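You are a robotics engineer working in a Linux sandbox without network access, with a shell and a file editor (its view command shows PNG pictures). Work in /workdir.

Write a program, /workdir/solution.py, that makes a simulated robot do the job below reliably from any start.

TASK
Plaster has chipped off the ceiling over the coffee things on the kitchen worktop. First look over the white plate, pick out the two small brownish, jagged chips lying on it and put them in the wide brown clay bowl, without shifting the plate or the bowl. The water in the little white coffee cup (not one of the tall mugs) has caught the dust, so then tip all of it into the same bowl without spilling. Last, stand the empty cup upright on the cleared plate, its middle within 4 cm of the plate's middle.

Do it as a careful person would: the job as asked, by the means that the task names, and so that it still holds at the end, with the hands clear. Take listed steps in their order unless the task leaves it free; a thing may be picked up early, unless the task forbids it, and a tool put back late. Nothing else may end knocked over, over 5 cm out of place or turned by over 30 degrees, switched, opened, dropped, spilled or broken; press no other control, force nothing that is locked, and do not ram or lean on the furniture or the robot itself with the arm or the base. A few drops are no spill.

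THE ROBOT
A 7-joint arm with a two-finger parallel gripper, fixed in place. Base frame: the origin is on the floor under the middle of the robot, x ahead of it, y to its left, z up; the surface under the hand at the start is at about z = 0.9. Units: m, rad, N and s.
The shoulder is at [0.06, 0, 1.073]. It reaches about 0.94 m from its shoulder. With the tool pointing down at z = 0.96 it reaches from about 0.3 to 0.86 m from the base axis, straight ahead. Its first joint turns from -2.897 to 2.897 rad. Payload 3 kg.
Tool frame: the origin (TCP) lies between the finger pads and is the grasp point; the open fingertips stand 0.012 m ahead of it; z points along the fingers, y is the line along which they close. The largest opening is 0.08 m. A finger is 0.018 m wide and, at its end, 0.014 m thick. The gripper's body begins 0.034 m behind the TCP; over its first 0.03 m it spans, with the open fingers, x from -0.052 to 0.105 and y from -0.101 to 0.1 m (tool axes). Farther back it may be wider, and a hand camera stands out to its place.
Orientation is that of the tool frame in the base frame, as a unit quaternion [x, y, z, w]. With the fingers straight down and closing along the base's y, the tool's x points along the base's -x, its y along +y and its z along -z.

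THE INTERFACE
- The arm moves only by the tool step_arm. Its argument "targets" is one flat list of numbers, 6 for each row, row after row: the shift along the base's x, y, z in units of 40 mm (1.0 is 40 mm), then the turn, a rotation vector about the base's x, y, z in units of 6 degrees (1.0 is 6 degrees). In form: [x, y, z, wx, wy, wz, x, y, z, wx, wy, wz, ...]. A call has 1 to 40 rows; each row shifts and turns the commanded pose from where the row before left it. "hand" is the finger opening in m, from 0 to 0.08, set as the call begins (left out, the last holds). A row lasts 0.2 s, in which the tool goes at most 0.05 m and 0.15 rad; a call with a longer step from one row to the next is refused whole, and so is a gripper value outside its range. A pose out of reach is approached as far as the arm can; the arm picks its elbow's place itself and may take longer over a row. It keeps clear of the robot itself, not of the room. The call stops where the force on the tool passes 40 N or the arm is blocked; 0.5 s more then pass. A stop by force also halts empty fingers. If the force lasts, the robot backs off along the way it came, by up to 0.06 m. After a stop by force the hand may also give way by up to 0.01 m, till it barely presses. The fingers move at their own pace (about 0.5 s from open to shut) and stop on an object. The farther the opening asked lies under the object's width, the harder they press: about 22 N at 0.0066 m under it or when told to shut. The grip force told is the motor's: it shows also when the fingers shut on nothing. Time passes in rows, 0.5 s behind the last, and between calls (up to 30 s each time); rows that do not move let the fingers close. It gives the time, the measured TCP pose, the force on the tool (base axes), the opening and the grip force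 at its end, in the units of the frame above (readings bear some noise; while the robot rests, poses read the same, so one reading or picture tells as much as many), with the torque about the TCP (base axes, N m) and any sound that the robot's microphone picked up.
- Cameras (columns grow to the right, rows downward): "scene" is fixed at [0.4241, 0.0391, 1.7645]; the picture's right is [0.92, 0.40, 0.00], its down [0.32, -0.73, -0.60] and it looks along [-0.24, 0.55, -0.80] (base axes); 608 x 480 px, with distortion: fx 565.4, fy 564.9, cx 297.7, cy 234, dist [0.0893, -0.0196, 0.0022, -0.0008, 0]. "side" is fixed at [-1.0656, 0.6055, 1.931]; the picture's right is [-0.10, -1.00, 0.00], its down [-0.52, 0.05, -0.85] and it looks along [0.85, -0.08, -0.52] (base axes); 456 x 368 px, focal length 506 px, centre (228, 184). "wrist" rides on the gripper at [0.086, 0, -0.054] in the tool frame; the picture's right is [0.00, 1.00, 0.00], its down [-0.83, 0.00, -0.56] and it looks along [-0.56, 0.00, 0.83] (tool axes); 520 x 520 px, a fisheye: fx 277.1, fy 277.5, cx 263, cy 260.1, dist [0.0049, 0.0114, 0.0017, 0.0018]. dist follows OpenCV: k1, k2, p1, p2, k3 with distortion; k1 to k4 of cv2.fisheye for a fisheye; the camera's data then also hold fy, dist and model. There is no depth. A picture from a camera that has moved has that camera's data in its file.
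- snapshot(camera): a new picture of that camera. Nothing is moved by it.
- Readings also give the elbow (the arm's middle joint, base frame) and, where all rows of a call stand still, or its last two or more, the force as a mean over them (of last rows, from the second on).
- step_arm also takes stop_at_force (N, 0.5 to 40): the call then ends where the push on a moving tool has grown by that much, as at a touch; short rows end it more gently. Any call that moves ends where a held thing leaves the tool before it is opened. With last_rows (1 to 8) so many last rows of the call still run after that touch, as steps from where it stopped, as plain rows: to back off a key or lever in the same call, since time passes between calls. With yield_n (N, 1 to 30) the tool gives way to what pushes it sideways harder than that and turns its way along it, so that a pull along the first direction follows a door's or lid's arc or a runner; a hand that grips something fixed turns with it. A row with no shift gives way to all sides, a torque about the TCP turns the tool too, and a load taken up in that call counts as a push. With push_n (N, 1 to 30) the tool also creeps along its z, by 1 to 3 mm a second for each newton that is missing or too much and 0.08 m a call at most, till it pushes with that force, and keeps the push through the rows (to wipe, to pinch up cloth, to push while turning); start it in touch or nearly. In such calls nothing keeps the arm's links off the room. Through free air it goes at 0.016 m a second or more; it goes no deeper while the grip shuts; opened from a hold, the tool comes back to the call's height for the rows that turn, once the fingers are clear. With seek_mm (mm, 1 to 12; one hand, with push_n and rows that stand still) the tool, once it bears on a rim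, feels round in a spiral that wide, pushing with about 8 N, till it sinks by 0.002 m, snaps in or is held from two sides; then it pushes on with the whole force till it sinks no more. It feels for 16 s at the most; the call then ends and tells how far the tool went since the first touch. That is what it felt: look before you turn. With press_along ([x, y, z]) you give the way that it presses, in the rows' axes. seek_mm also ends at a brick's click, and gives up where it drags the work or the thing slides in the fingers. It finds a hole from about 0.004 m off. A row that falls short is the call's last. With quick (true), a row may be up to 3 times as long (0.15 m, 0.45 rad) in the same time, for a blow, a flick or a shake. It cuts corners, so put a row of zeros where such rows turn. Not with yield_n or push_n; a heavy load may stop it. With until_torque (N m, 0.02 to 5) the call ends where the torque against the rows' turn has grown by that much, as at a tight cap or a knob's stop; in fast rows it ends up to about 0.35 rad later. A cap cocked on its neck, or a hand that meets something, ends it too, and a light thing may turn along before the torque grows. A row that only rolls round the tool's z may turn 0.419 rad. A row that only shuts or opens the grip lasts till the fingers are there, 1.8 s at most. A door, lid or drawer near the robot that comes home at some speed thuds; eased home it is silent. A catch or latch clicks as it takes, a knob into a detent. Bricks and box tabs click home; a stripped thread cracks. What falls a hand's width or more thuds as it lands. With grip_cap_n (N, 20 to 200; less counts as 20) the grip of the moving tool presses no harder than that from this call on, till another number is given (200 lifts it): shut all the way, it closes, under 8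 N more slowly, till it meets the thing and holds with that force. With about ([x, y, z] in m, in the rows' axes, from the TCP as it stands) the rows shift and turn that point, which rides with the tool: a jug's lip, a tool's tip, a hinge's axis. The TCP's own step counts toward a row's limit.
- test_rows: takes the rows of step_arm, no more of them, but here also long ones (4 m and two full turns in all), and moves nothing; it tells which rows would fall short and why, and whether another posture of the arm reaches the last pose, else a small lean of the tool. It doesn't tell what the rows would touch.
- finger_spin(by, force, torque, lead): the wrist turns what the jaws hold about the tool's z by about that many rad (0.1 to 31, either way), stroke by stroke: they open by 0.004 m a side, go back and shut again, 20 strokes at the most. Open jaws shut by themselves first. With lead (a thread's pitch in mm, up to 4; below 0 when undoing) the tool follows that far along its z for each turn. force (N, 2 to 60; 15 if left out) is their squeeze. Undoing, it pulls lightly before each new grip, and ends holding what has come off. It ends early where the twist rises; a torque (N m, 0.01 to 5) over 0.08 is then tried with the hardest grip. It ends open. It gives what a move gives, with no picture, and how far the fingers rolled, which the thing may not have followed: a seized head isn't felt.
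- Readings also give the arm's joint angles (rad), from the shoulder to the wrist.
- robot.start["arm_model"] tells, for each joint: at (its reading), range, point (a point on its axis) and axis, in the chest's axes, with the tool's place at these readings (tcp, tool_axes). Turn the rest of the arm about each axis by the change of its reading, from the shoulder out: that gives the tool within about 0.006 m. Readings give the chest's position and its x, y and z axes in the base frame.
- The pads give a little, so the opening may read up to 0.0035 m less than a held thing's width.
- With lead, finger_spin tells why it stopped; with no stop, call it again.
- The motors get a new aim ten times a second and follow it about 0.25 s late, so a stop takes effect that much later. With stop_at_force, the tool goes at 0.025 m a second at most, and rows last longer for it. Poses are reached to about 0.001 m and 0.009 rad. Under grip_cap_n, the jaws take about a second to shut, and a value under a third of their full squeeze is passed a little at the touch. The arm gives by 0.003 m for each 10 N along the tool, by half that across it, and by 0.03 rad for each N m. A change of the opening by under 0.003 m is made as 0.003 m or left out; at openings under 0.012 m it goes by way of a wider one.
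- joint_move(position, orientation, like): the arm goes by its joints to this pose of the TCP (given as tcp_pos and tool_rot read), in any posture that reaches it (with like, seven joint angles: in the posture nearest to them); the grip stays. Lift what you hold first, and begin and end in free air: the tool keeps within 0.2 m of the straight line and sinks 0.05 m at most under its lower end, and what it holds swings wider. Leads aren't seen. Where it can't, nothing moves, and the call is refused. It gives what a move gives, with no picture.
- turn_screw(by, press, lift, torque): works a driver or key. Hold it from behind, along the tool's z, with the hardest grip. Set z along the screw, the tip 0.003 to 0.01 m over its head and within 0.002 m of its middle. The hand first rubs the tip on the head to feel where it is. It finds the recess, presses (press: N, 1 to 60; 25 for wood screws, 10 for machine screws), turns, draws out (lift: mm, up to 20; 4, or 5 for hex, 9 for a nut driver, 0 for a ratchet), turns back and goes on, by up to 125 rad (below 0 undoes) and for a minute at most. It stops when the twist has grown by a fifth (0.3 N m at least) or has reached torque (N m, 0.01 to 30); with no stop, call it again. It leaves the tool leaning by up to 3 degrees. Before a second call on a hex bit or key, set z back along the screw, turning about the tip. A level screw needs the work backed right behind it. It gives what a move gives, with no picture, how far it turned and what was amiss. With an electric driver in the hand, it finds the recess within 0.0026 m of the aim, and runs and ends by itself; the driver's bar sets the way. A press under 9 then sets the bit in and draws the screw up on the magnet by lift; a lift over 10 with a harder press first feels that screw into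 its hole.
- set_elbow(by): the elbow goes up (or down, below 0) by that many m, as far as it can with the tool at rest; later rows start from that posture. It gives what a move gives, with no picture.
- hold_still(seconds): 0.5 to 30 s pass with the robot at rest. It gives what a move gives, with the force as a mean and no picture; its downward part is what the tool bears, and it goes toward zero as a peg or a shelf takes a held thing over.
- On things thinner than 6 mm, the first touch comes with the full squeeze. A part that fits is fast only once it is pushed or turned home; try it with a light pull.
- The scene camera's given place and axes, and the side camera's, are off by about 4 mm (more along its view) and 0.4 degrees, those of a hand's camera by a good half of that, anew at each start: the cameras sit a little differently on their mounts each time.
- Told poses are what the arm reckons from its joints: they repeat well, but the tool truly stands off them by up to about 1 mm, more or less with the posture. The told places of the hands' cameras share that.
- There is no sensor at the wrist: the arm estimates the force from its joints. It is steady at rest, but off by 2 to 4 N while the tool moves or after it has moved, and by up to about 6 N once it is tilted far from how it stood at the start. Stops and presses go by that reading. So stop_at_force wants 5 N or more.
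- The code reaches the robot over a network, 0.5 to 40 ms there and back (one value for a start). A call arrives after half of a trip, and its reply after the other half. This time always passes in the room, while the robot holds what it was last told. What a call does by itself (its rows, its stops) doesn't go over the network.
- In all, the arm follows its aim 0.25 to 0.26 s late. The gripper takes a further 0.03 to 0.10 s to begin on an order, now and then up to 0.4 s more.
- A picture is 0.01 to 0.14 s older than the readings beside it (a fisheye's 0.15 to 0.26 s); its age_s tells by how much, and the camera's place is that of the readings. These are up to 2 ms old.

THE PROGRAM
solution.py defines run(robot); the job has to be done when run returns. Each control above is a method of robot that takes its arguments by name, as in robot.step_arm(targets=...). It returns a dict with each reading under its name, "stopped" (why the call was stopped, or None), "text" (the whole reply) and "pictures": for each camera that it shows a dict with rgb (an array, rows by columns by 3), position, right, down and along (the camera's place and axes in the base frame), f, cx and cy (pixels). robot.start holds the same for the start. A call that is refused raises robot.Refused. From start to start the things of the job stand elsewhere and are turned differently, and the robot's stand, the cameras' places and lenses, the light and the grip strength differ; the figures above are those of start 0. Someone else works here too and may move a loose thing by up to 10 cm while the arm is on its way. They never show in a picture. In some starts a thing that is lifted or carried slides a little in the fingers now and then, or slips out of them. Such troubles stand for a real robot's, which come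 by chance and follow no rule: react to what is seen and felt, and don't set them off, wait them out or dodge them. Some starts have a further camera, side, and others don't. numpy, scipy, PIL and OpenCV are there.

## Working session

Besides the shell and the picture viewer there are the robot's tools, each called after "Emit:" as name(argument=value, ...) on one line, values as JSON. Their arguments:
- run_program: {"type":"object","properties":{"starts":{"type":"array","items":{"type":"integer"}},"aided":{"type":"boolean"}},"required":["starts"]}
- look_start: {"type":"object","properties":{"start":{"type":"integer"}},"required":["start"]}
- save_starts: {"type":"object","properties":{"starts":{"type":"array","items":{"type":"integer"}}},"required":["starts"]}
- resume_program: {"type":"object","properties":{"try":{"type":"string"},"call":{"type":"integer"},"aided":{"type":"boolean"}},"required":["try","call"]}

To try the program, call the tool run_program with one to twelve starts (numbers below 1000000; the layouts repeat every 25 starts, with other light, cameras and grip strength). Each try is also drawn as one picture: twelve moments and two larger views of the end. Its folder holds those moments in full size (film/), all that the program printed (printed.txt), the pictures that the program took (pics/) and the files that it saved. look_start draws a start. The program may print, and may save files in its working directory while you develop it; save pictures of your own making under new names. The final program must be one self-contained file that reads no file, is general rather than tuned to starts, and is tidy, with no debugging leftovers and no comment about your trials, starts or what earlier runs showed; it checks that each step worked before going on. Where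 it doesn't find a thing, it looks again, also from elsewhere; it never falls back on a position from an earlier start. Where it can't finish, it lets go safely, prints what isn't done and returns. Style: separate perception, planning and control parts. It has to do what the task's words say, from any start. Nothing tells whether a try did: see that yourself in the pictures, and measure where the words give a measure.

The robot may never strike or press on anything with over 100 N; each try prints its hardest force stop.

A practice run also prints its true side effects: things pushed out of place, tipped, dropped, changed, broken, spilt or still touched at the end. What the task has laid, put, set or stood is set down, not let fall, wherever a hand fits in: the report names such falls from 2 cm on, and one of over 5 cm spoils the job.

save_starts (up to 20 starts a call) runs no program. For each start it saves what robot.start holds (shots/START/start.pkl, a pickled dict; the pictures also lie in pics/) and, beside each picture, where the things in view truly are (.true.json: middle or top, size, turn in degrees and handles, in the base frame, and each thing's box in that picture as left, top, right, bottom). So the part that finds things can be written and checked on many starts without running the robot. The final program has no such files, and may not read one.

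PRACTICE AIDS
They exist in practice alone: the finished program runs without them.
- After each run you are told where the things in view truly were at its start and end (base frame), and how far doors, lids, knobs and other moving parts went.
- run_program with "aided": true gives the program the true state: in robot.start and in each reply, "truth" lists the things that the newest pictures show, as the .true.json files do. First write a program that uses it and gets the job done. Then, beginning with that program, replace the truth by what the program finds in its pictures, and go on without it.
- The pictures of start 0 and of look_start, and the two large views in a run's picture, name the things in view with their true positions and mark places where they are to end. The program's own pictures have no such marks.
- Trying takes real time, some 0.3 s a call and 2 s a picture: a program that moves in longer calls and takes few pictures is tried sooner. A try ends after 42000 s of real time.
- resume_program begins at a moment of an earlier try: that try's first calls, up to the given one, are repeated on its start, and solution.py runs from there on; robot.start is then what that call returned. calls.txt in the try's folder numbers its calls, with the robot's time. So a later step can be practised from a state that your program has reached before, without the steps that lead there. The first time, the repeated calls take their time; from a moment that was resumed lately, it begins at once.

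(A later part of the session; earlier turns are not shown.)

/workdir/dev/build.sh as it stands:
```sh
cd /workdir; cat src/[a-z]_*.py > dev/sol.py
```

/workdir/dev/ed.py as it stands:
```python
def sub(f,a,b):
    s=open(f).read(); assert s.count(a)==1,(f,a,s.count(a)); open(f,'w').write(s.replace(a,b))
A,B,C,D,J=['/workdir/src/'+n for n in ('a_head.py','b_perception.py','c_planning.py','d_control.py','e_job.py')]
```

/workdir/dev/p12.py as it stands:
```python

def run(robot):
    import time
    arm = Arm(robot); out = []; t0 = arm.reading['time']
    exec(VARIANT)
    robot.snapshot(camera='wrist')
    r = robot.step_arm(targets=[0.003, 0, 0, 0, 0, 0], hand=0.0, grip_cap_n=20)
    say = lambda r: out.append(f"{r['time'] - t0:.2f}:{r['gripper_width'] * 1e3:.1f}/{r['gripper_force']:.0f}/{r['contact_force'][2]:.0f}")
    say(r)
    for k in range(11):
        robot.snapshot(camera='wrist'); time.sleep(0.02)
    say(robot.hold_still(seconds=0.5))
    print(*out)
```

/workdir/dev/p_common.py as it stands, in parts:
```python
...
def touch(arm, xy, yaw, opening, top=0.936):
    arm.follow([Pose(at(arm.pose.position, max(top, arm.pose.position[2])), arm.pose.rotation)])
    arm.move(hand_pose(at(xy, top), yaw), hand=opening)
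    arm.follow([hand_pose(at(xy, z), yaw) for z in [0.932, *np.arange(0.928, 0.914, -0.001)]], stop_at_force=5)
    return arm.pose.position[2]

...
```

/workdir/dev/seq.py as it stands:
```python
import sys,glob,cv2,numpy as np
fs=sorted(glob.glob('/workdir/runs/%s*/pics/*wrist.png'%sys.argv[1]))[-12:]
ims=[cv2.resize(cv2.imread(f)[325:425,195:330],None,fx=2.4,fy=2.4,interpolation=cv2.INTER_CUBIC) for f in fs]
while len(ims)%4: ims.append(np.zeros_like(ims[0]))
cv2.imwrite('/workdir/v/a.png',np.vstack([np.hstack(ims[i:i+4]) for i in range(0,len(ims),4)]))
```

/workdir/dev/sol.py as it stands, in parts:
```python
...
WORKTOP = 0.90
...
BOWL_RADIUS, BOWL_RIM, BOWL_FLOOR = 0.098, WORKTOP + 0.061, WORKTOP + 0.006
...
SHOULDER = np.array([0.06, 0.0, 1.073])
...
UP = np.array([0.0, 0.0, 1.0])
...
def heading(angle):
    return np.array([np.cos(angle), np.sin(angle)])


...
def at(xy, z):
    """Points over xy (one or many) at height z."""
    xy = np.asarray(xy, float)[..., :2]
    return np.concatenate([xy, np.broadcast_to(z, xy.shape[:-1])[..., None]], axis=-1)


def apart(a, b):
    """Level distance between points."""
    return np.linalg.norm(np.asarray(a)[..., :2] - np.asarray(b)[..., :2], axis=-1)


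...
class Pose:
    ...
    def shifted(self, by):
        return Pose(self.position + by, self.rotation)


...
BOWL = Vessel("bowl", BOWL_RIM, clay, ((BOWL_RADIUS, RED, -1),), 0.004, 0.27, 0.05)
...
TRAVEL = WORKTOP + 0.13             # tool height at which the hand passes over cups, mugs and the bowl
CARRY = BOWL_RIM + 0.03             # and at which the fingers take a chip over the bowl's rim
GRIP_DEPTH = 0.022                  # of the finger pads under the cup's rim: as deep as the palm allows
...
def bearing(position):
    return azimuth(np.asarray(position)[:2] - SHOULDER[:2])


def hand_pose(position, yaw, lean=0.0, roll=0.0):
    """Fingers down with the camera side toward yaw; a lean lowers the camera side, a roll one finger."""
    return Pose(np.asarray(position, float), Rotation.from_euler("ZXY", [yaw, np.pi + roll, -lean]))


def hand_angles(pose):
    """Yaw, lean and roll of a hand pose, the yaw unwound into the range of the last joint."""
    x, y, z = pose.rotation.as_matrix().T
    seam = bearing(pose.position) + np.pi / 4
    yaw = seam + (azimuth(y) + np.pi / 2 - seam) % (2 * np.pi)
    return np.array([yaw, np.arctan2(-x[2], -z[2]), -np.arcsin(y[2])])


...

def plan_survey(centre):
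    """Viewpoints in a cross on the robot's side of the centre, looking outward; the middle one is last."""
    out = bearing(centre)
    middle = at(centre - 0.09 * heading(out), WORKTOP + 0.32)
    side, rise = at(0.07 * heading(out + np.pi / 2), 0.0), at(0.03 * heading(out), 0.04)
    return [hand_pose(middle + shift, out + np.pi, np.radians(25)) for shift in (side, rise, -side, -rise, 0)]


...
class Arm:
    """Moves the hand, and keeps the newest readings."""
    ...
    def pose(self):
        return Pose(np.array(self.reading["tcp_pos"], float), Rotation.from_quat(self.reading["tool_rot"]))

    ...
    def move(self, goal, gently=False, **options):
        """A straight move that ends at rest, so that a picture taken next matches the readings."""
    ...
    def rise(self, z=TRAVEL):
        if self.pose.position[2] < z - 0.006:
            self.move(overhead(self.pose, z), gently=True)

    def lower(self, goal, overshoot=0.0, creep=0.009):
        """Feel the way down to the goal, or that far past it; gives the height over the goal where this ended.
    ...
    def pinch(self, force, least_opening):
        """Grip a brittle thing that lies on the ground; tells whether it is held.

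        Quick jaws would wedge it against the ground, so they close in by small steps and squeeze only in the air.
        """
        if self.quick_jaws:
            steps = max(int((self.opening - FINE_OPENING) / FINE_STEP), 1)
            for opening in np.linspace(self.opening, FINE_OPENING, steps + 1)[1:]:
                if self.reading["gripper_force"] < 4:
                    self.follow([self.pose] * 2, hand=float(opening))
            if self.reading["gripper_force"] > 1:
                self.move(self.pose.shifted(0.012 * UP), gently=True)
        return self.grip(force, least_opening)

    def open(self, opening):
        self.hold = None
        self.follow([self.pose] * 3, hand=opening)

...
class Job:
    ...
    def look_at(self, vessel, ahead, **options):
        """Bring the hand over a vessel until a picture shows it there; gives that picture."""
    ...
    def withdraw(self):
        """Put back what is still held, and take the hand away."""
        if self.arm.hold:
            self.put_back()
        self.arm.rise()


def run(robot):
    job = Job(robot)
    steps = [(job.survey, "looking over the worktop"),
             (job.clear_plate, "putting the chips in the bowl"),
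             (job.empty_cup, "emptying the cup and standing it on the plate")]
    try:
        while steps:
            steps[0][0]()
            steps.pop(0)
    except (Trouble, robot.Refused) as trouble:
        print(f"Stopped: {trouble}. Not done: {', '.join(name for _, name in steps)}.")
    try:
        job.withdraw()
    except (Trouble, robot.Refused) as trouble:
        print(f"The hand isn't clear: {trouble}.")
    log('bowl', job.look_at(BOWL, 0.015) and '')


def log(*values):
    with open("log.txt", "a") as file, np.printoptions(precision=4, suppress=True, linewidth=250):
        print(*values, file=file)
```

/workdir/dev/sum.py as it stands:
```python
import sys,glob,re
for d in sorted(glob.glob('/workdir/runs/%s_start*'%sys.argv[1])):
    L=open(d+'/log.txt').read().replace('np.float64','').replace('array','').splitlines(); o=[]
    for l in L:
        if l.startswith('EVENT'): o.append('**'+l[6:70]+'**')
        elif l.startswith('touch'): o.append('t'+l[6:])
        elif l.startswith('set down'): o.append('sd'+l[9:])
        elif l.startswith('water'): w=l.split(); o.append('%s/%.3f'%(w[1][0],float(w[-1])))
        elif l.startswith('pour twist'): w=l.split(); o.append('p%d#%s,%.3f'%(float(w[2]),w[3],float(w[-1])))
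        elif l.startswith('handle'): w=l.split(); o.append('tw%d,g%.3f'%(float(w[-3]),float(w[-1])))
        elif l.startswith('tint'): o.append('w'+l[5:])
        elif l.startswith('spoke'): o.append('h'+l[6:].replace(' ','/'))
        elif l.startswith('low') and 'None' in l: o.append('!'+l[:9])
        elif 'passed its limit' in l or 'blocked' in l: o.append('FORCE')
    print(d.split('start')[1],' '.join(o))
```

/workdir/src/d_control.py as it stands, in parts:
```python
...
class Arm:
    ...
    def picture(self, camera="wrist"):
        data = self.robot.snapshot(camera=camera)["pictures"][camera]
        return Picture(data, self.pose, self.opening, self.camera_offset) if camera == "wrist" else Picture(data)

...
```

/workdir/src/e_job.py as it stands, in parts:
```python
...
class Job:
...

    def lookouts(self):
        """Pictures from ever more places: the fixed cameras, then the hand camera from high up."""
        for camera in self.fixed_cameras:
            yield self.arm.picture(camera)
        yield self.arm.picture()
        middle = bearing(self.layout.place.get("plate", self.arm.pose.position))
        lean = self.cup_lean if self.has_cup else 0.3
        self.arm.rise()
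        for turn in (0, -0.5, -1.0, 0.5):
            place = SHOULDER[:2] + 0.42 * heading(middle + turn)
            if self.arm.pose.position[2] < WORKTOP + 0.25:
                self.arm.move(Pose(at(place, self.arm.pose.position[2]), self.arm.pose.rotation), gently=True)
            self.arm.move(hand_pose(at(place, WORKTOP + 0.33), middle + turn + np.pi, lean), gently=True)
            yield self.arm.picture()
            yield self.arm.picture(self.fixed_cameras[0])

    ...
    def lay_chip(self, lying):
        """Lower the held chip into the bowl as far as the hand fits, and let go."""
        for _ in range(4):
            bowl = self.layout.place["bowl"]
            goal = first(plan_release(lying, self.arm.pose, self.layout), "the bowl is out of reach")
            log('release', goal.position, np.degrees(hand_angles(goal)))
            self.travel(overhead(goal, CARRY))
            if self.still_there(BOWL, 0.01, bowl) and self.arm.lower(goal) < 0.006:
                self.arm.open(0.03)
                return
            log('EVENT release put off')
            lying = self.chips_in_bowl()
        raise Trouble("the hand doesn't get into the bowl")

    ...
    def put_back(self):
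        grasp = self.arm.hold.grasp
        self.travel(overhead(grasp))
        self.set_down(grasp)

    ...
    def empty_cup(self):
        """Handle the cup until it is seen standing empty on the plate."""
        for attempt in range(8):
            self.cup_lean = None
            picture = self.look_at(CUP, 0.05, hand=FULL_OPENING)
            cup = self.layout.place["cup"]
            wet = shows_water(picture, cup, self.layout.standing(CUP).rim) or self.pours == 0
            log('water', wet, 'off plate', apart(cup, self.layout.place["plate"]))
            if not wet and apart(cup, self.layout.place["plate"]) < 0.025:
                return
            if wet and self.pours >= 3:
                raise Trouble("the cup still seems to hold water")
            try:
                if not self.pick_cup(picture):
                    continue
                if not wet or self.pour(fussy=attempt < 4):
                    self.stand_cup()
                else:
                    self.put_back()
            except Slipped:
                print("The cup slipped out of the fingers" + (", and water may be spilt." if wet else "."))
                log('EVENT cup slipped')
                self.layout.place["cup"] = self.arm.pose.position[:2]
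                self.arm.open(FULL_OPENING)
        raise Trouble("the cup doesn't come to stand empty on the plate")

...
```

View /workdir/v/a.png

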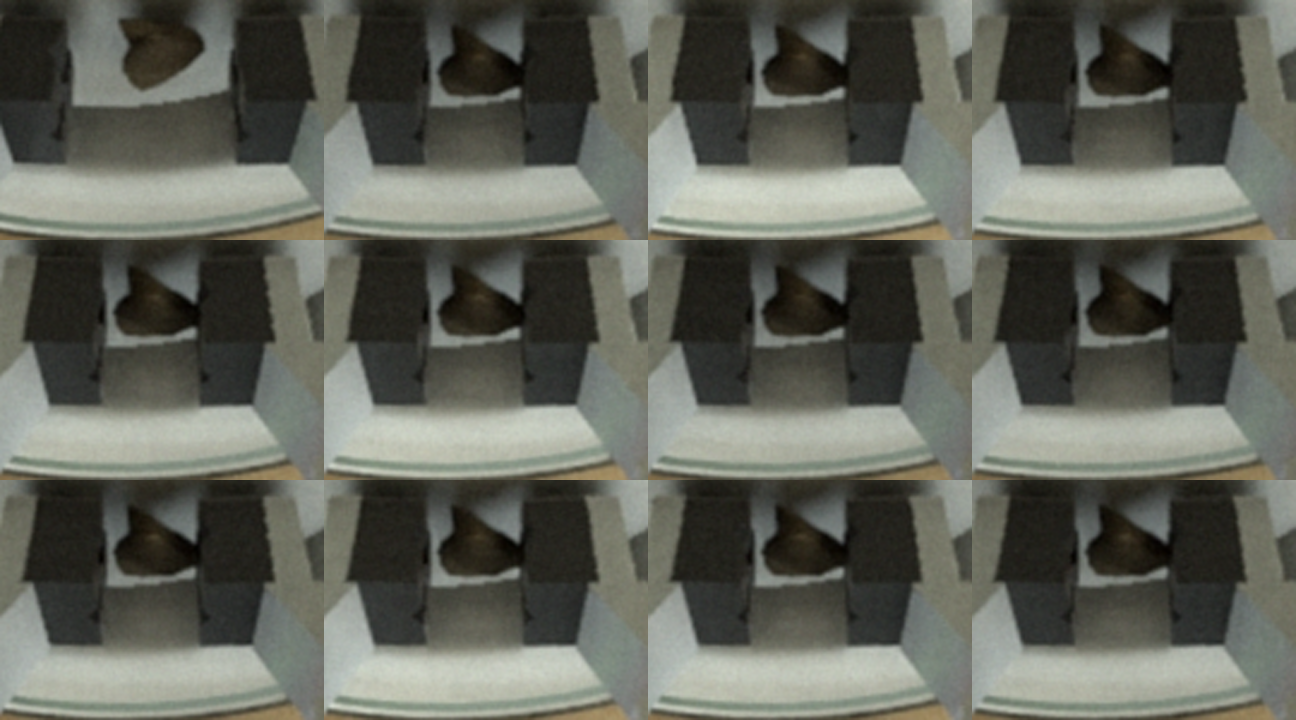

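```bash
cd /workdir; sed -i 's/time.sleep(0.02)/time.sleep(0.1)/; s/range(11)/range(12)/' dev/p12.py; (cat dev/sol.py; echo "VARIANT = ''"; cat dev/p12.py) > solution.py; sed -i 's/325:425/305:405/' dev/seq.py
```

```text
(no output)
```

Emit:
resume_program(try="032_start401", call=30)

```text
start 401: the program ran to its end; ended at 65 s after 15 calls; force stops 0; side effects: flake broken; plate is still touched; bit~0/4 is still touched; picture: runs/035_start401/film.png
truly, at the start (base frame, m): plaster flake middle [0.129, 0.561, 0.91], turned 0.0 degrees; clay bowl middle [0.423, 0.573, 0.931], turned 13.0 degrees; plaster flake middle [0.19, 0.6, 0.91], turned 1.0 degrees; coffee cup middle [-0.014, 0.519, 0.926], turned 162.0 degrees; side plate middle [0.16, 0.58, 0.908], turned 0.0 degrees; cleaning cloth middle [-0.19, 0.629, 0.905], its own corners [[-0.234, 0.575, 0.903], [-0.229, 0.573, 0.905], [-0.227, 0.574, 0.906], [-0.232, 0.577, 0.909]], 27% lying open
truly, at the end (base frame, m): plaster flake middle [14.849, 8.053, -60.0], turned 19.0 degrees; clay bowl middle [0.423, 0.573, 0.931], turned 13.0 degrees; plaster flake middle [0.179, 0.602, 0.91], turned 53.0 degrees; coffee cup middle [-0.014, 0.519, 0.926], turned 162.0 degrees; side plate middle [0.16, 0.58, 0.908], turned 0.0 degrees; programme dial middle [-0.01, 0.462, 0.763], turned to 0.0 degrees (shut 0.0, open 300.0); spin speed dial middle [-0.11, 0.462, 0.755], turned to 60.0 degrees (shut 0.0, open 120.0); cleaning cloth middle [-0.19, 0.629, 0.905], its own corners [[-0.234, 0.575, 0.903], [-0.229, 0.573, 0.905], [-0.227, 0.574, 0.906], [-0.232, 0.577, 0.909]], 27% lying open; mug middle [0.296, 0.858, 0.947], turned 10.0 degrees; cream pot middle [-0.025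, 0.865, 0.933], turned 0.0 degrees; mug middle [0.125, 0.931, 0.947], turned 80.0 degrees; oven timer dial middle [0.406, 0.33, 0.785], turned to -0.0 degrees (shut 0.0, open 270.0); half load button middle [-0.208, 0.471, 0.757], slid to -0.0 (shut 0.0, open 0.004); mug middle [0.225, 0.949, 0.947], turned -20.0 degrees; mug middle [0.019, 0.953, 0.947], turned 170.0 degrees; washer start button middle [-0.238, 0.471, 0.757], slid to -0.0 (shut 0.0, open 0.004)
truly, parts that move: programme dial turns from 0 (shut) to 300 (open) degrees: 0 at the start, 0 to 0 on the way, 0 at the end; spin speed dial turns from 0 (shut) to 120 (open) degrees: 60 at the start, 60 to 60 on the way, 60 at the end; oven timer dial turns from 0 (shut) to 270 (open) degrees: -0 at the start, -0 to -0 on the way, -0 at the end; half load button slides from 0 (shut) to 4 (open) mm: -0 at the start, -0 to -0 on the way, -0 at the end; washer start button slides from 0 (shut) to 4 (open) mm: -0 at the start, -0 to -0 on the way, -0 at the end
1.20:14.4/20/3 3.60:5.4/21/2
```

```bash
cd /workdir; python3 dev/seq.py 035; cat runs/035*/calls.txt | tail -14 | cut -d' ' -f2 | tr '\n' ' '
```

```text
62.9 62.9 63.0 63.1 63.2 63.4 63.5 63.6 63.7 63.8 63.9 64.0 64.2 65.3 
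```

View /workdir/v/a.png

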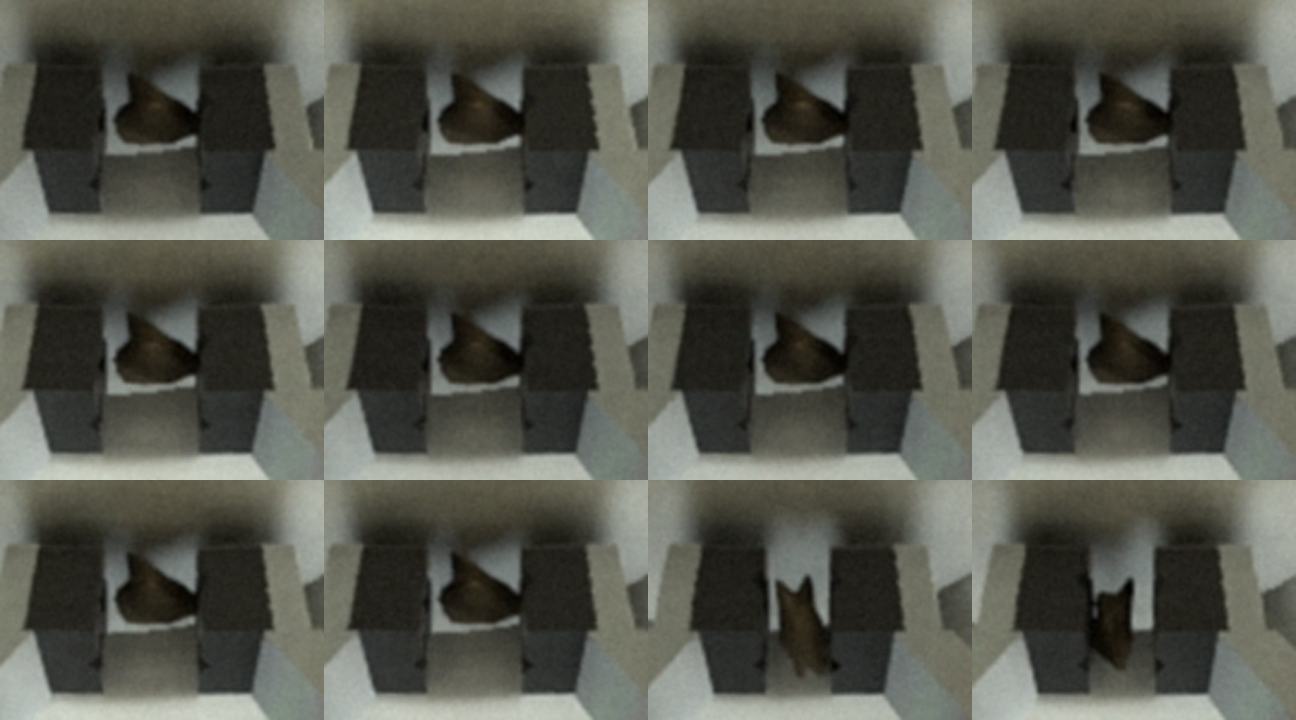

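```bash
cd /workdir
cd dev; python3 - <<'E'
from ed import *
sub(D,'''            if self.reading["gripper_force"] > 1:
                self.move(self.pose.shifted(0.012 * UP), gently=True)
''','')
sub(D,'''        Quick jaws would wedge it against the ground, so they close in by small steps and squeeze only in the air.
''','''        Quick jaws would strike it, so they close in by small steps until they touch.
''')
E
cat > p13.py <<'E'

def run(robot):
    arm = Arm(robot); rng = np.random.default_rng(); arm.quick_jaws = STAGED
    yaw = hand_angles(arm.pose)[0]; d = rng.normal(0, [0.0015, 0.0007, 0.06])
    g = hand_pose(at(np.array([0.2433, 0.549]) + d[0] * heading(yaw) + d[1] * heading(yaw + np.pi / 2), 0.92), yaw + d[2])
    arm.move(g.shifted(0.03 * UP)); h = arm.lower(g, overshoot=0.004)
    arm.pinch(20, 0.001); a = (arm.opening, arm.reading['contact_force'][2])
    try: arm.rise(0.95)
    except Slipped: pass
    print(STAGED, (d * [1e3, 1e3, 57]).round(1), round(h * 1e3, 1), a, arm.opening)
E
cd ..; sh dev/build.sh; (cat dev/sol.py; echo "STAGED = False"; cat dev/p13.py) > solution.py
```

```text
(no output)
```

Emit:
resume_program(try="018_start412", call=40)

```text
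start 412: the program ran to its end; ended at 74 s after 4 calls; force stops 0; side effects: flake is still touched; picture: runs/036_start412/film.png
truly, at the start (base frame, m): plaster flake middle [0.179, 0.511, 0.91], turned 0.0 degrees; clay bowl middle [0.458, 0.619, 0.931], turned -104.0 degrees; plaster flake middle [0.24, 0.55, 0.91], turned 1.0 degrees; coffee cup middle [0.025, 0.545, 0.926], turned -49.0 degrees; side plate middle [0.21, 0.53, 0.908], turned 0.0 degrees
truly, at the end (base frame, m): clay bowl middle [0.458, 0.619, 0.931], turned -104.0 degrees; plaster flake middle [0.237, 0.549, 0.934], turned 24.0 degrees; coffee cup middle [0.025, 0.545, 0.926], turned -49.0 degrees; side plate middle [0.21, 0.532, 0.908], turned 0.0 degrees; mug middle [0.346, 0.808, 0.947], turned 10.0 degrees; mug middle [0.175, 0.881, 0.947], turned 80.0 degrees; cream pot middle [0.025, 0.815, 0.933], turned 0.0 degrees; storage crock middle [0.455, 0.83, 0.985], turned 0.0 degrees; mug middle [0.275, 0.899, 0.947], turned -20.0 degrees; crock lid middle [0.455, 0.83, 1.086], turned 0.0 degrees; oven timer dial middle [0.456, 0.28, 0.785], turned to -0.0 degrees (shut 0.0, open 270.0); mug middle [0.069, 0.903, 0.947], turned 170.0 degrees; cleaning cloth middle [-0.14, 0.579, 0.905], its own corners [[-0.184, 0.525, 0.903], [-0.179, 0.523, 0.905], [-0.177, 0.524, 0.906], [-0.182, 0.527, 0.909]], 27% lying open
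truly, parts that move: oven timer dial turns from 0 (shut) to 270 (open) degrees: -0 at the start, -0 to -0 on the way, -0 at the end
False [-1.4 -1.5 -2.7] 1.3 (0.0042, 8.5) 0.0042
```

Emit:
resume_program(try="018_start412", call=40)

```text
start 412: the program ran to its end; ended at 74 s after 4 calls; force stops 1, the hardest at 40 N; side effects: flake is still touched; picture: runs/037_start412/film.png
truly, at the start (base frame, m): plaster flake middle [0.179, 0.511, 0.91], turned 0.0 degrees; clay bowl middle [0.458, 0.619, 0.931], turned -104.0 degrees; plaster flake middle [0.24, 0.55, 0.91], turned 1.0 degrees; coffee cup middle [0.025, 0.545, 0.926], turned -49.0 degrees; side plate middle [0.21, 0.53, 0.908], turned 0.0 degrees
truly, at the end (base frame, m): clay bowl middle [0.458, 0.619, 0.931], turned -104.0 degrees; plaster flake middle [0.239, 0.549, 0.937], turned 26.0 degrees; coffee cup middle [0.025, 0.545, 0.926], turned -49.0 degrees; side plate middle [0.21, 0.531, 0.908], turned 0.0 degrees; mug middle [0.346, 0.808, 0.947], turned 10.0 degrees; mug middle [0.175, 0.881, 0.947], turned 80.0 degrees; cream pot middle [0.025, 0.815, 0.933], turned 0.0 degrees; storage crock middle [0.455, 0.83, 0.985], turned 0.0 degrees; mug middle [0.275, 0.899, 0.947], turned -20.0 degrees; crock lid middle [0.455, 0.83, 1.086], turned 0.0 degrees; oven timer dial middle [0.456, 0.28, 0.785], turned to -0.0 degrees (shut 0.0, open 270.0); cleaning cloth middle [-0.14, 0.579, 0.905], its own corners [[-0.184, 0.525, 0.903], [-0.179, 0.523, 0.905], [-0.177, 0.524, 0.906], [-0.182, 0.527, 0.909]], 27% lying open; mug middle [0.069, 0.903, 0.947], turned 170.0 degrees
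truly, parts that move: oven timer dial turns from 0 (shut) to 270 (open) degrees: -0 at the start, -0 to -0 on the way, -0 at the end
False [ 1.5 -0.4 -5.5] 0.6 (0.0048, 3.9) 0.0046
```

Emit:
resume_program(try="018_start412", call=40)

```text
start 412: the program ran to its end; ended at 76 s after 5 calls; force stops 0; side effects: flake is still touched; picture: runs/038_start412/film.png
truly, at the start (base frame, m): plaster flake middle [0.179, 0.511, 0.91], turned 0.0 degrees; clay bowl middle [0.458, 0.619, 0.931], turned -104.0 degrees; plaster flake middle [0.24, 0.55, 0.91], turned 1.0 degrees; coffee cup middle [0.025, 0.545, 0.926], turned -49.0 degrees; side plate middle [0.21, 0.53, 0.908], turned 0.0 degrees
truly, at the end (base frame, m): clay bowl middle [0.458, 0.619, 0.931], turned -104.0 degrees; plaster flake middle [0.243, 0.55, 0.938], turned 27.0 degrees; coffee cup middle [0.025, 0.545, 0.926], turned -49.0 degrees; side plate middle [0.21, 0.53, 0.908], turned -1.0 degrees; mug middle [0.346, 0.808, 0.947], turned 10.0 degrees; mug middle [0.175, 0.881, 0.947], turned 80.0 degrees; cream pot middle [0.025, 0.815, 0.933], turned 0.0 degrees; storage crock middle [0.455, 0.83, 0.985], turned 0.0 degrees; mug middle [0.275, 0.899, 0.947], turned -20.0 degrees; crock lid middle [0.455, 0.83, 1.086], turned 0.0 degrees; oven timer dial middle [0.456, 0.28, 0.785], turned to -0.0 degrees (shut 0.0, open 270.0); mug middle [0.069, 0.903, 0.947], turned 170.0 degrees; cleaning cloth middle [-0.14, 0.579, 0.905], its own corners [[-0.184, 0.525, 0.903], [-0.179, 0.523, 0.905], [-0.177, 0.524, 0.906], [-0.182, 0.527, 0.909]], 27% lying open
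truly, parts that move: oven timer dial turns from 0 (shut) to 270 (open) degrees: -0 at the start, -0 to -0 on the way, -0 at the end
False [ 2.   0.5 -3.2] 0.3 (0.0095, 8.1) 0.0046
```

Emit:
resume_program(try="018_start412", call=40)

```text
start 412: the program ran to its end; ended at 73 s after 4 calls; force stops 1, the hardest at 40 N; side effects: flake is still touched; picture: runs/039_start412/film.png
truly, at the start (base frame, m): plaster flake middle [0.179, 0.511, 0.91], turned 0.0 degrees; clay bowl middle [0.458, 0.619, 0.931], turned -104.0 degrees; plaster flake middle [0.24, 0.55, 0.91], turned 1.0 degrees; coffee cup middle [0.025, 0.545, 0.926], turned -49.0 degrees; side plate middle [0.21, 0.53, 0.908], turned 0.0 degrees
truly, at the end (base frame, m): clay bowl middle [0.458, 0.619, 0.931], turned -104.0 degrees; plaster flake middle [0.242, 0.549, 0.942], turned 29.0 degrees; coffee cup middle [0.025, 0.545, 0.926], turned -49.0 degrees; side plate middle [0.21, 0.53, 0.908], turned 0.0 degrees; mug middle [0.346, 0.808, 0.947], turned 10.0 degrees; mug middle [0.175, 0.881, 0.947], turned 80.0 degrees; cream pot middle [0.025, 0.815, 0.933], turned 0.0 degrees; storage crock middle [0.455, 0.83, 0.985], turned 0.0 degrees; mug middle [0.275, 0.899, 0.947], turned -20.0 degrees; crock lid middle [0.455, 0.83, 1.086], turned 0.0 degrees; oven timer dial middle [0.456, 0.28, 0.785], turned to -0.0 degrees (shut 0.0, open 270.0); cleaning cloth middle [-0.14, 0.579, 0.905], its own corners [[-0.184, 0.525, 0.903], [-0.179, 0.523, 0.905], [-0.177, 0.524, 0.906], [-0.182, 0.527, 0.909]], 27% lying open; mug middle [0.069, 0.903, 0.947], turned 170.0 degrees
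truly, parts that move: oven timer dial turns from 0 (shut) to 270 (open) degrees: -0 at the start, -0 to -0 on the way, -0 at the end
False [2.5 1.1 2.7] 0.3 (0.0048, 1.5) 0.0048
```

```bash
cd /workdir; (cat dev/sol.py; echo "STAGED = True"; cat dev/p13.py) > solution.py
```

```text
(no output)
```

Emit:
resume_program(try="018_start412", call=40)

```text
start 412: the program ran to its end; ended at 77 s after 7 calls; force stops 0; side effects: flake is still touched; picture: runs/040_start412/film.png
truly, at the start (base frame, m): plaster flake middle [0.179, 0.511, 0.91], turned 0.0 degrees; clay bowl middle [0.458, 0.619, 0.931], turned -104.0 degrees; plaster flake middle [0.24, 0.55, 0.91], turned 1.0 degrees; coffee cup middle [0.025, 0.545, 0.926], turned -49.0 degrees; side plate middle [0.21, 0.53, 0.908], turned 0.0 degrees
truly, at the end (base frame, m): clay bowl middle [0.458, 0.619, 0.931], turned -104.0 degrees; plaster flake middle [0.231, 0.545, 0.945], turned 27.0 degrees; coffee cup middle [0.025, 0.545, 0.926], turned -49.0 degrees; side plate middle [0.21, 0.53, 0.908], turned 0.0 degrees; mug middle [0.346, 0.808, 0.947], turned 10.0 degrees; mug middle [0.175, 0.881, 0.947], turned 80.0 degrees; cream pot middle [0.025, 0.815, 0.933], turned 0.0 degrees; storage crock middle [0.455, 0.83, 0.985], turned 0.0 degrees; mug middle [0.275, 0.899, 0.947], turned -20.0 degrees; crock lid middle [0.455, 0.83, 1.086], turned 0.0 degrees; oven timer dial middle [0.456, 0.28, 0.785], turned to -0.0 degrees (shut 0.0, open 270.0); mug middle [0.069, 0.903, 0.947], turned 170.0 degrees; cleaning cloth middle [-0.14, 0.579, 0.905], its own corners [[-0.184, 0.525, 0.903], [-0.179, 0.523, 0.905], [-0.177, 0.524, 0.906], [-0.182, 0.527, 0.909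]], 27% lying open
truly, parts that move: oven timer dial turns from 0 (shut) to 270 (open) degrees: -0 at the start, -0 to -0 on the way, -0 at the end
True [1.  0.5 1.6] 0.3 (0.0031, 0.1) 0.0031
```

Emit:
resume_program(try="018_start412", call=40)

```text
start 412: the program ran to its end; ended at 77 s after 7 calls; force stops 0; side effects: flake is still touched; picture: runs/041_start412/film.png
truly, at the start (base frame, m): plaster flake middle [0.179, 0.511, 0.91], turned 0.0 degrees; clay bowl middle [0.458, 0.619, 0.931], turned -104.0 degrees; plaster flake middle [0.24, 0.55, 0.91], turned 1.0 degrees; coffee cup middle [0.025, 0.545, 0.926], turned -49.0 degrees; side plate middle [0.21, 0.53, 0.908], turned 0.0 degrees
truly, at the end (base frame, m): clay bowl middle [0.458, 0.619, 0.931], turned -104.0 degrees; plaster flake middle [0.236, 0.545, 0.94], turned 23.0 degrees; coffee cup middle [0.025, 0.545, 0.926], turned -49.0 degrees; side plate middle [0.21, 0.53, 0.908], turned 0.0 degrees; mug middle [0.346, 0.808, 0.947], turned 10.0 degrees; mug middle [0.175, 0.881, 0.947], turned 80.0 degrees; cream pot middle [0.025, 0.815, 0.933], turned 0.0 degrees; storage crock middle [0.455, 0.83, 0.985], turned 0.0 degrees; mug middle [0.275, 0.899, 0.947], turned -20.0 degrees; crock lid middle [0.455, 0.83, 1.086], turned 0.0 degrees; oven timer dial middle [0.456, 0.28, 0.785], turned to -0.0 degrees (shut 0.0, open 270.0); mug middle [0.069, 0.903, 0.947], turned 170.0 degrees; cleaning cloth middle [-0.14, 0.579, 0.905], its own corners [[-0.184, 0.525, 0.903], [-0.179, 0.523, 0.905], [-0.177, 0.524, 0.906], [-0.182, 0.527, 0.909]], 27% lying open
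truly, parts that move: oven timer dial turns from 0 (shut) to 270 (open) degrees: -0 at the start, -0 to -0 on the way, -0 at the end
True [0.2 0.9 1.4] 0.3 (0.0132, -0.4) 0.0132
```

Emit:
resume_program(try="018_start412", call=40)

```text
start 412: the program ran to its end; ended at 78 s after 7 calls; force stops 0; side effects: flake is still touched; picture: runs/042_start412/film.png
truly, at the start (base frame, m): plaster flake middle [0.179, 0.511, 0.91], turned 0.0 degrees; clay bowl middle [0.458, 0.619, 0.931], turned -104.0 degrees; plaster flake middle [0.24, 0.55, 0.91], turned 1.0 degrees; coffee cup middle [0.025, 0.545, 0.926], turned -49.0 degrees; side plate middle [0.21, 0.53, 0.908], turned 0.0 degrees
truly, at the end (base frame, m): clay bowl middle [0.458, 0.619, 0.931], turned -104.0 degrees; plaster flake middle [0.243, 0.55, 0.938], turned 32.0 degrees; coffee cup middle [0.025, 0.545, 0.926], turned -49.0 degrees; side plate middle [0.21, 0.53, 0.908], turned 0.0 degrees; mug middle [0.346, 0.808, 0.947], turned 10.0 degrees; mug middle [0.175, 0.881, 0.947], turned 80.0 degrees; cream pot middle [0.025, 0.815, 0.933], turned 0.0 degrees; storage crock middle [0.455, 0.83, 0.985], turned 0.0 degrees; mug middle [0.275, 0.899, 0.947], turned -20.0 degrees; crock lid middle [0.455, 0.83, 1.086], turned 0.0 degrees; oven timer dial middle [0.456, 0.28, 0.785], turned to -0.0 degrees (shut 0.0, open 270.0); cleaning cloth middle [-0.14, 0.579, 0.905], its own corners [[-0.184, 0.525, 0.903], [-0.179, 0.523, 0.905], [-0.177, 0.524, 0.906], [-0.182, 0.527, 0.909]], 27% lying open; mug middle [0.069, 0.903, 0.947], turned 170.0 degrees
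truly, parts that move: oven timer dial turns from 0 (shut) to 270 (open) degrees: -0 at the start, -0 to -0 on the way, -0 at the end
True [2.3 0.2 2.7] 0.3 (0.0103, 4.3) 0.0048
```

Emit:
resume_program(try="018_start412", call=40)

```text
start 412: the program ran to its end; ended at 77 s after 7 calls; force stops 0; side effects: flake is still touched; picture: runs/043_start412/film.png
truly, at the start (base frame, m): plaster flake middle [0.179, 0.511, 0.91], turned 0.0 degrees; clay bowl middle [0.458, 0.619, 0.931], turned -104.0 degrees; plaster flake middle [0.24, 0.55, 0.91], turned 1.0 degrees; coffee cup middle [0.025, 0.545, 0.926], turned -49.0 degrees; side plate middle [0.21, 0.53, 0.908], turned 0.0 degrees
truly, at the end (base frame, m): clay bowl middle [0.458, 0.619, 0.931], turned -104.0 degrees; plaster flake middle [0.237, 0.546, 0.93], turned 29.0 degrees; coffee cup middle [0.025, 0.545, 0.926], turned -49.0 degrees; side plate middle [0.21, 0.53, 0.908], turned 0.0 degrees; mug middle [0.346, 0.808, 0.947], turned 10.0 degrees; mug middle [0.175, 0.881, 0.947], turned 80.0 degrees; cream pot middle [0.025, 0.815, 0.933], turned 0.0 degrees; storage crock middle [0.455, 0.83, 0.985], turned 0.0 degrees; mug middle [0.275, 0.899, 0.947], turned -20.0 degrees; crock lid middle [0.455, 0.83, 1.086], turned 0.0 degrees; oven timer dial middle [0.456, 0.28, 0.785], turned to -0.0 degrees (shut 0.0, open 270.0); mug middle [0.069, 0.903, 0.947], turned 170.0 degrees; cleaning cloth middle [-0.14, 0.579, 0.905], its own corners [[-0.184, 0.525, 0.903], [-0.179, 0.523, 0.905], [-0.177, 0.524, 0.906], [-0.182, 0.527, 0.909]], 27% lying open
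truly, parts that move: oven timer dial turns from 0 (shut) to 270 (open) degrees: -0 at the start, -0 to -0 on the way, -0 at the end
True [0.4 0.7 1.1] 0.2 (0.0086, 9.0) 0.0046
```

```bash
cd /workdir/dev; python3 - <<'E'
from ed import *
sub(C,"CARRY = BOWL_RIM + 0.03             # and at which the fingers take a chip over the bowl's rim","CARRY = BOWL_RIM + 0.045            # and at which a chip clears the bowl's rim, however it hangs")
sub(J,"self.arm.lower(goal) < 0.006:","self.arm.lower(goal, creep=0.016) < 0.016:")
sub(J,'''        middle = bearing(self.layout.place.get("plate", self.arm.pose.position))
        lean = self.cup_lean if self.has_cup else 0.3
        self.arm.rise()
        for turn in (0, -0.5, -1.0, 0.5):
            place = SHOULDER[:2] + 0.42 * heading(middle + turn)
            if self.arm.pose.position[2] < WORKTOP + 0.25:
                self.arm.move(Pose(at(place, self.arm.pose.position[2]), self.arm.pose.rotation), gently=True)
            self.arm.move(hand_pose(at(place, WORKTOP + 0.33), middle + turn + np.pi, lean), gently=True)
            yield self.arm.picture()
''','''        middle = bearing(self.layout.place.get("plate", self.arm.pose.position))
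        for turn in (0, -0.5, -1.0, 0.5):
            self.stand_back(middle + turn)
            yield self.arm.picture()
''')
sub(J,'''    def lookouts(self):''','''    def stand_back(self, direction):
        """Out from under the wall cupboards, then high up with the camera looking that way."""
        pose = plan_lookout(direction, self.cup_lean if self.has_cup else 0.3)
        self.arm.rise()
        if apart(self.arm.pose.position, SHOULDER) > apart(pose.position, SHOULDER) + 0.01:
            self.arm.move(Pose(at(pose.position, self.arm.pose.position[2]), self.arm.pose.rotation), gently=True)
        self.arm.move(pose, gently=True)

    def lookouts(self):''')
sub(J,'''            self.put_back()
        self.arm.rise()
''','''            self.put_back()
        self.stand_back(bearing(self.layout.place.get("plate", self.arm.pose.position)))
''')
sub(C,'''def plan_survey(centre):''','''def plan_lookout(direction, lean):
    return hand_pose(at(SHOULDER[:2] + 0.42 * heading(direction), WORKTOP + 0.33), direction + np.pi, lean)


def plan_survey(centre):''')
E
sed -n '/def travel/,/def search/p' ../src/e_job.py; sed -n '/def try_jaws/,/def open/p' ../src/d_control.py
```

```text
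    def travel(self, goal, **options):
        """Straight up out of the crockery first, then across."""
        self.arm.rise(goal.position[2])
        for waypoint in plan_route(self.arm.pose, goal, self.layout):
            self.arm.move(waypoint, gently=self.has_cup, **options)

    def stand_back(self, direction):
        """Out from under the wall cupboards, then high up with the camera looking that way."""
        pose = plan_lookout(direction, self.cup_lean if self.has_cup else 0.3)
        self.arm.rise()
        if apart(self.arm.pose.position, SHOULDER) > apart(pose.position, SHOULDER) + 0.01:
            self.arm.move(Pose(at(pose.position, self.arm.pose.position[2]), self.arm.pose.rotation), gently=True)
        self.arm.move(pose, gently=True)

    def lookouts(self):
        """Pictures from ever more places: the fixed cameras, then the hand camera from high up."""
        for camera in self.fixed_cameras:
            yield self.arm.picture(camera)
        yield self.arm.picture()
        middle = bearing(self.layout.place.get("plate", self.arm.pose.position))
        for turn in (0, -0.5, -1.0, 0.5):
            self.stand_back(middle + turn)
            yield self.arm.picture()
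            yield self.arm.picture(self.fixed_cameras[0])

    def search(self, vessel, refuted=()):
    def try_jaws(self, force):
        """Shut the empty hand to learn whether that force cap slows it; weak jaws shut at full speed regardless."""
        self.open(FULL_OPENING)
        began = self.reading["time"]
        self.follow([self.pose], hand=0.0, grip_cap_n=force)
        self.quick_jaws = self.reading["time"] - began < 2.3
        log('quick', self.quick_jaws, self.reading["time"] - began)
        self.open(FULL_OPENING)

    def pinch(self, force, least_opening):
        """Grip a brittle thing that lies on the ground; tells whether it is held.

        Quick jaws would strike it, so they close in by small steps until they touch.
        """
        if self.quick_jaws:
            steps = max(int((self.opening - FINE_OPENING) / FINE_STEP), 1)
            for opening in np.linspace(self.opening, FINE_OPENING, steps + 1)[1:]:
                if self.reading["gripper_force"] < 4:
                    self.follow([self.pose] * 2, hand=float(opening))
        return self.grip(force, least_opening)

    def open(self, opening):
```

```bash
cd /workdir/dev; python3 - <<'E'
from ed import *
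sub(J,'''        """Straight up out of the crockery first, then across."""
        self.arm.rise(goal.position[2])
''','''        """Straight up out of the crockery, or down below the wall cupboards, and only then across."""
        self.arm.rise(goal.position[2])
        if self.arm.pose.position[2] > TRAVEL + 0.02:
            self.arm.move(Pose(at(self.arm.pose.position, TRAVEL), self.arm.pose.rotation), gently=self.has_cup)
''')
sub(J,'''    log('bowl', job.look_at(BOWL, 0.015) and '')
''','')
sub(J,'''    try:
        job.withdraw()''','''    log('bowl', not steps and job.look_at(BOWL, 0.015) and '')
    try:
        job.withdraw()''')
s=open('sum.py').read()
s=s.replace("        elif l.startswith('low')","        elif l.startswith('quick True'): o.append('QUICK')\n        elif l.startswith('low')")
open('sum.py','w').write(s)
E
cd ..; sh dev/build.sh; cp dev/sol.py solution.py
```

```text
(no output)
```

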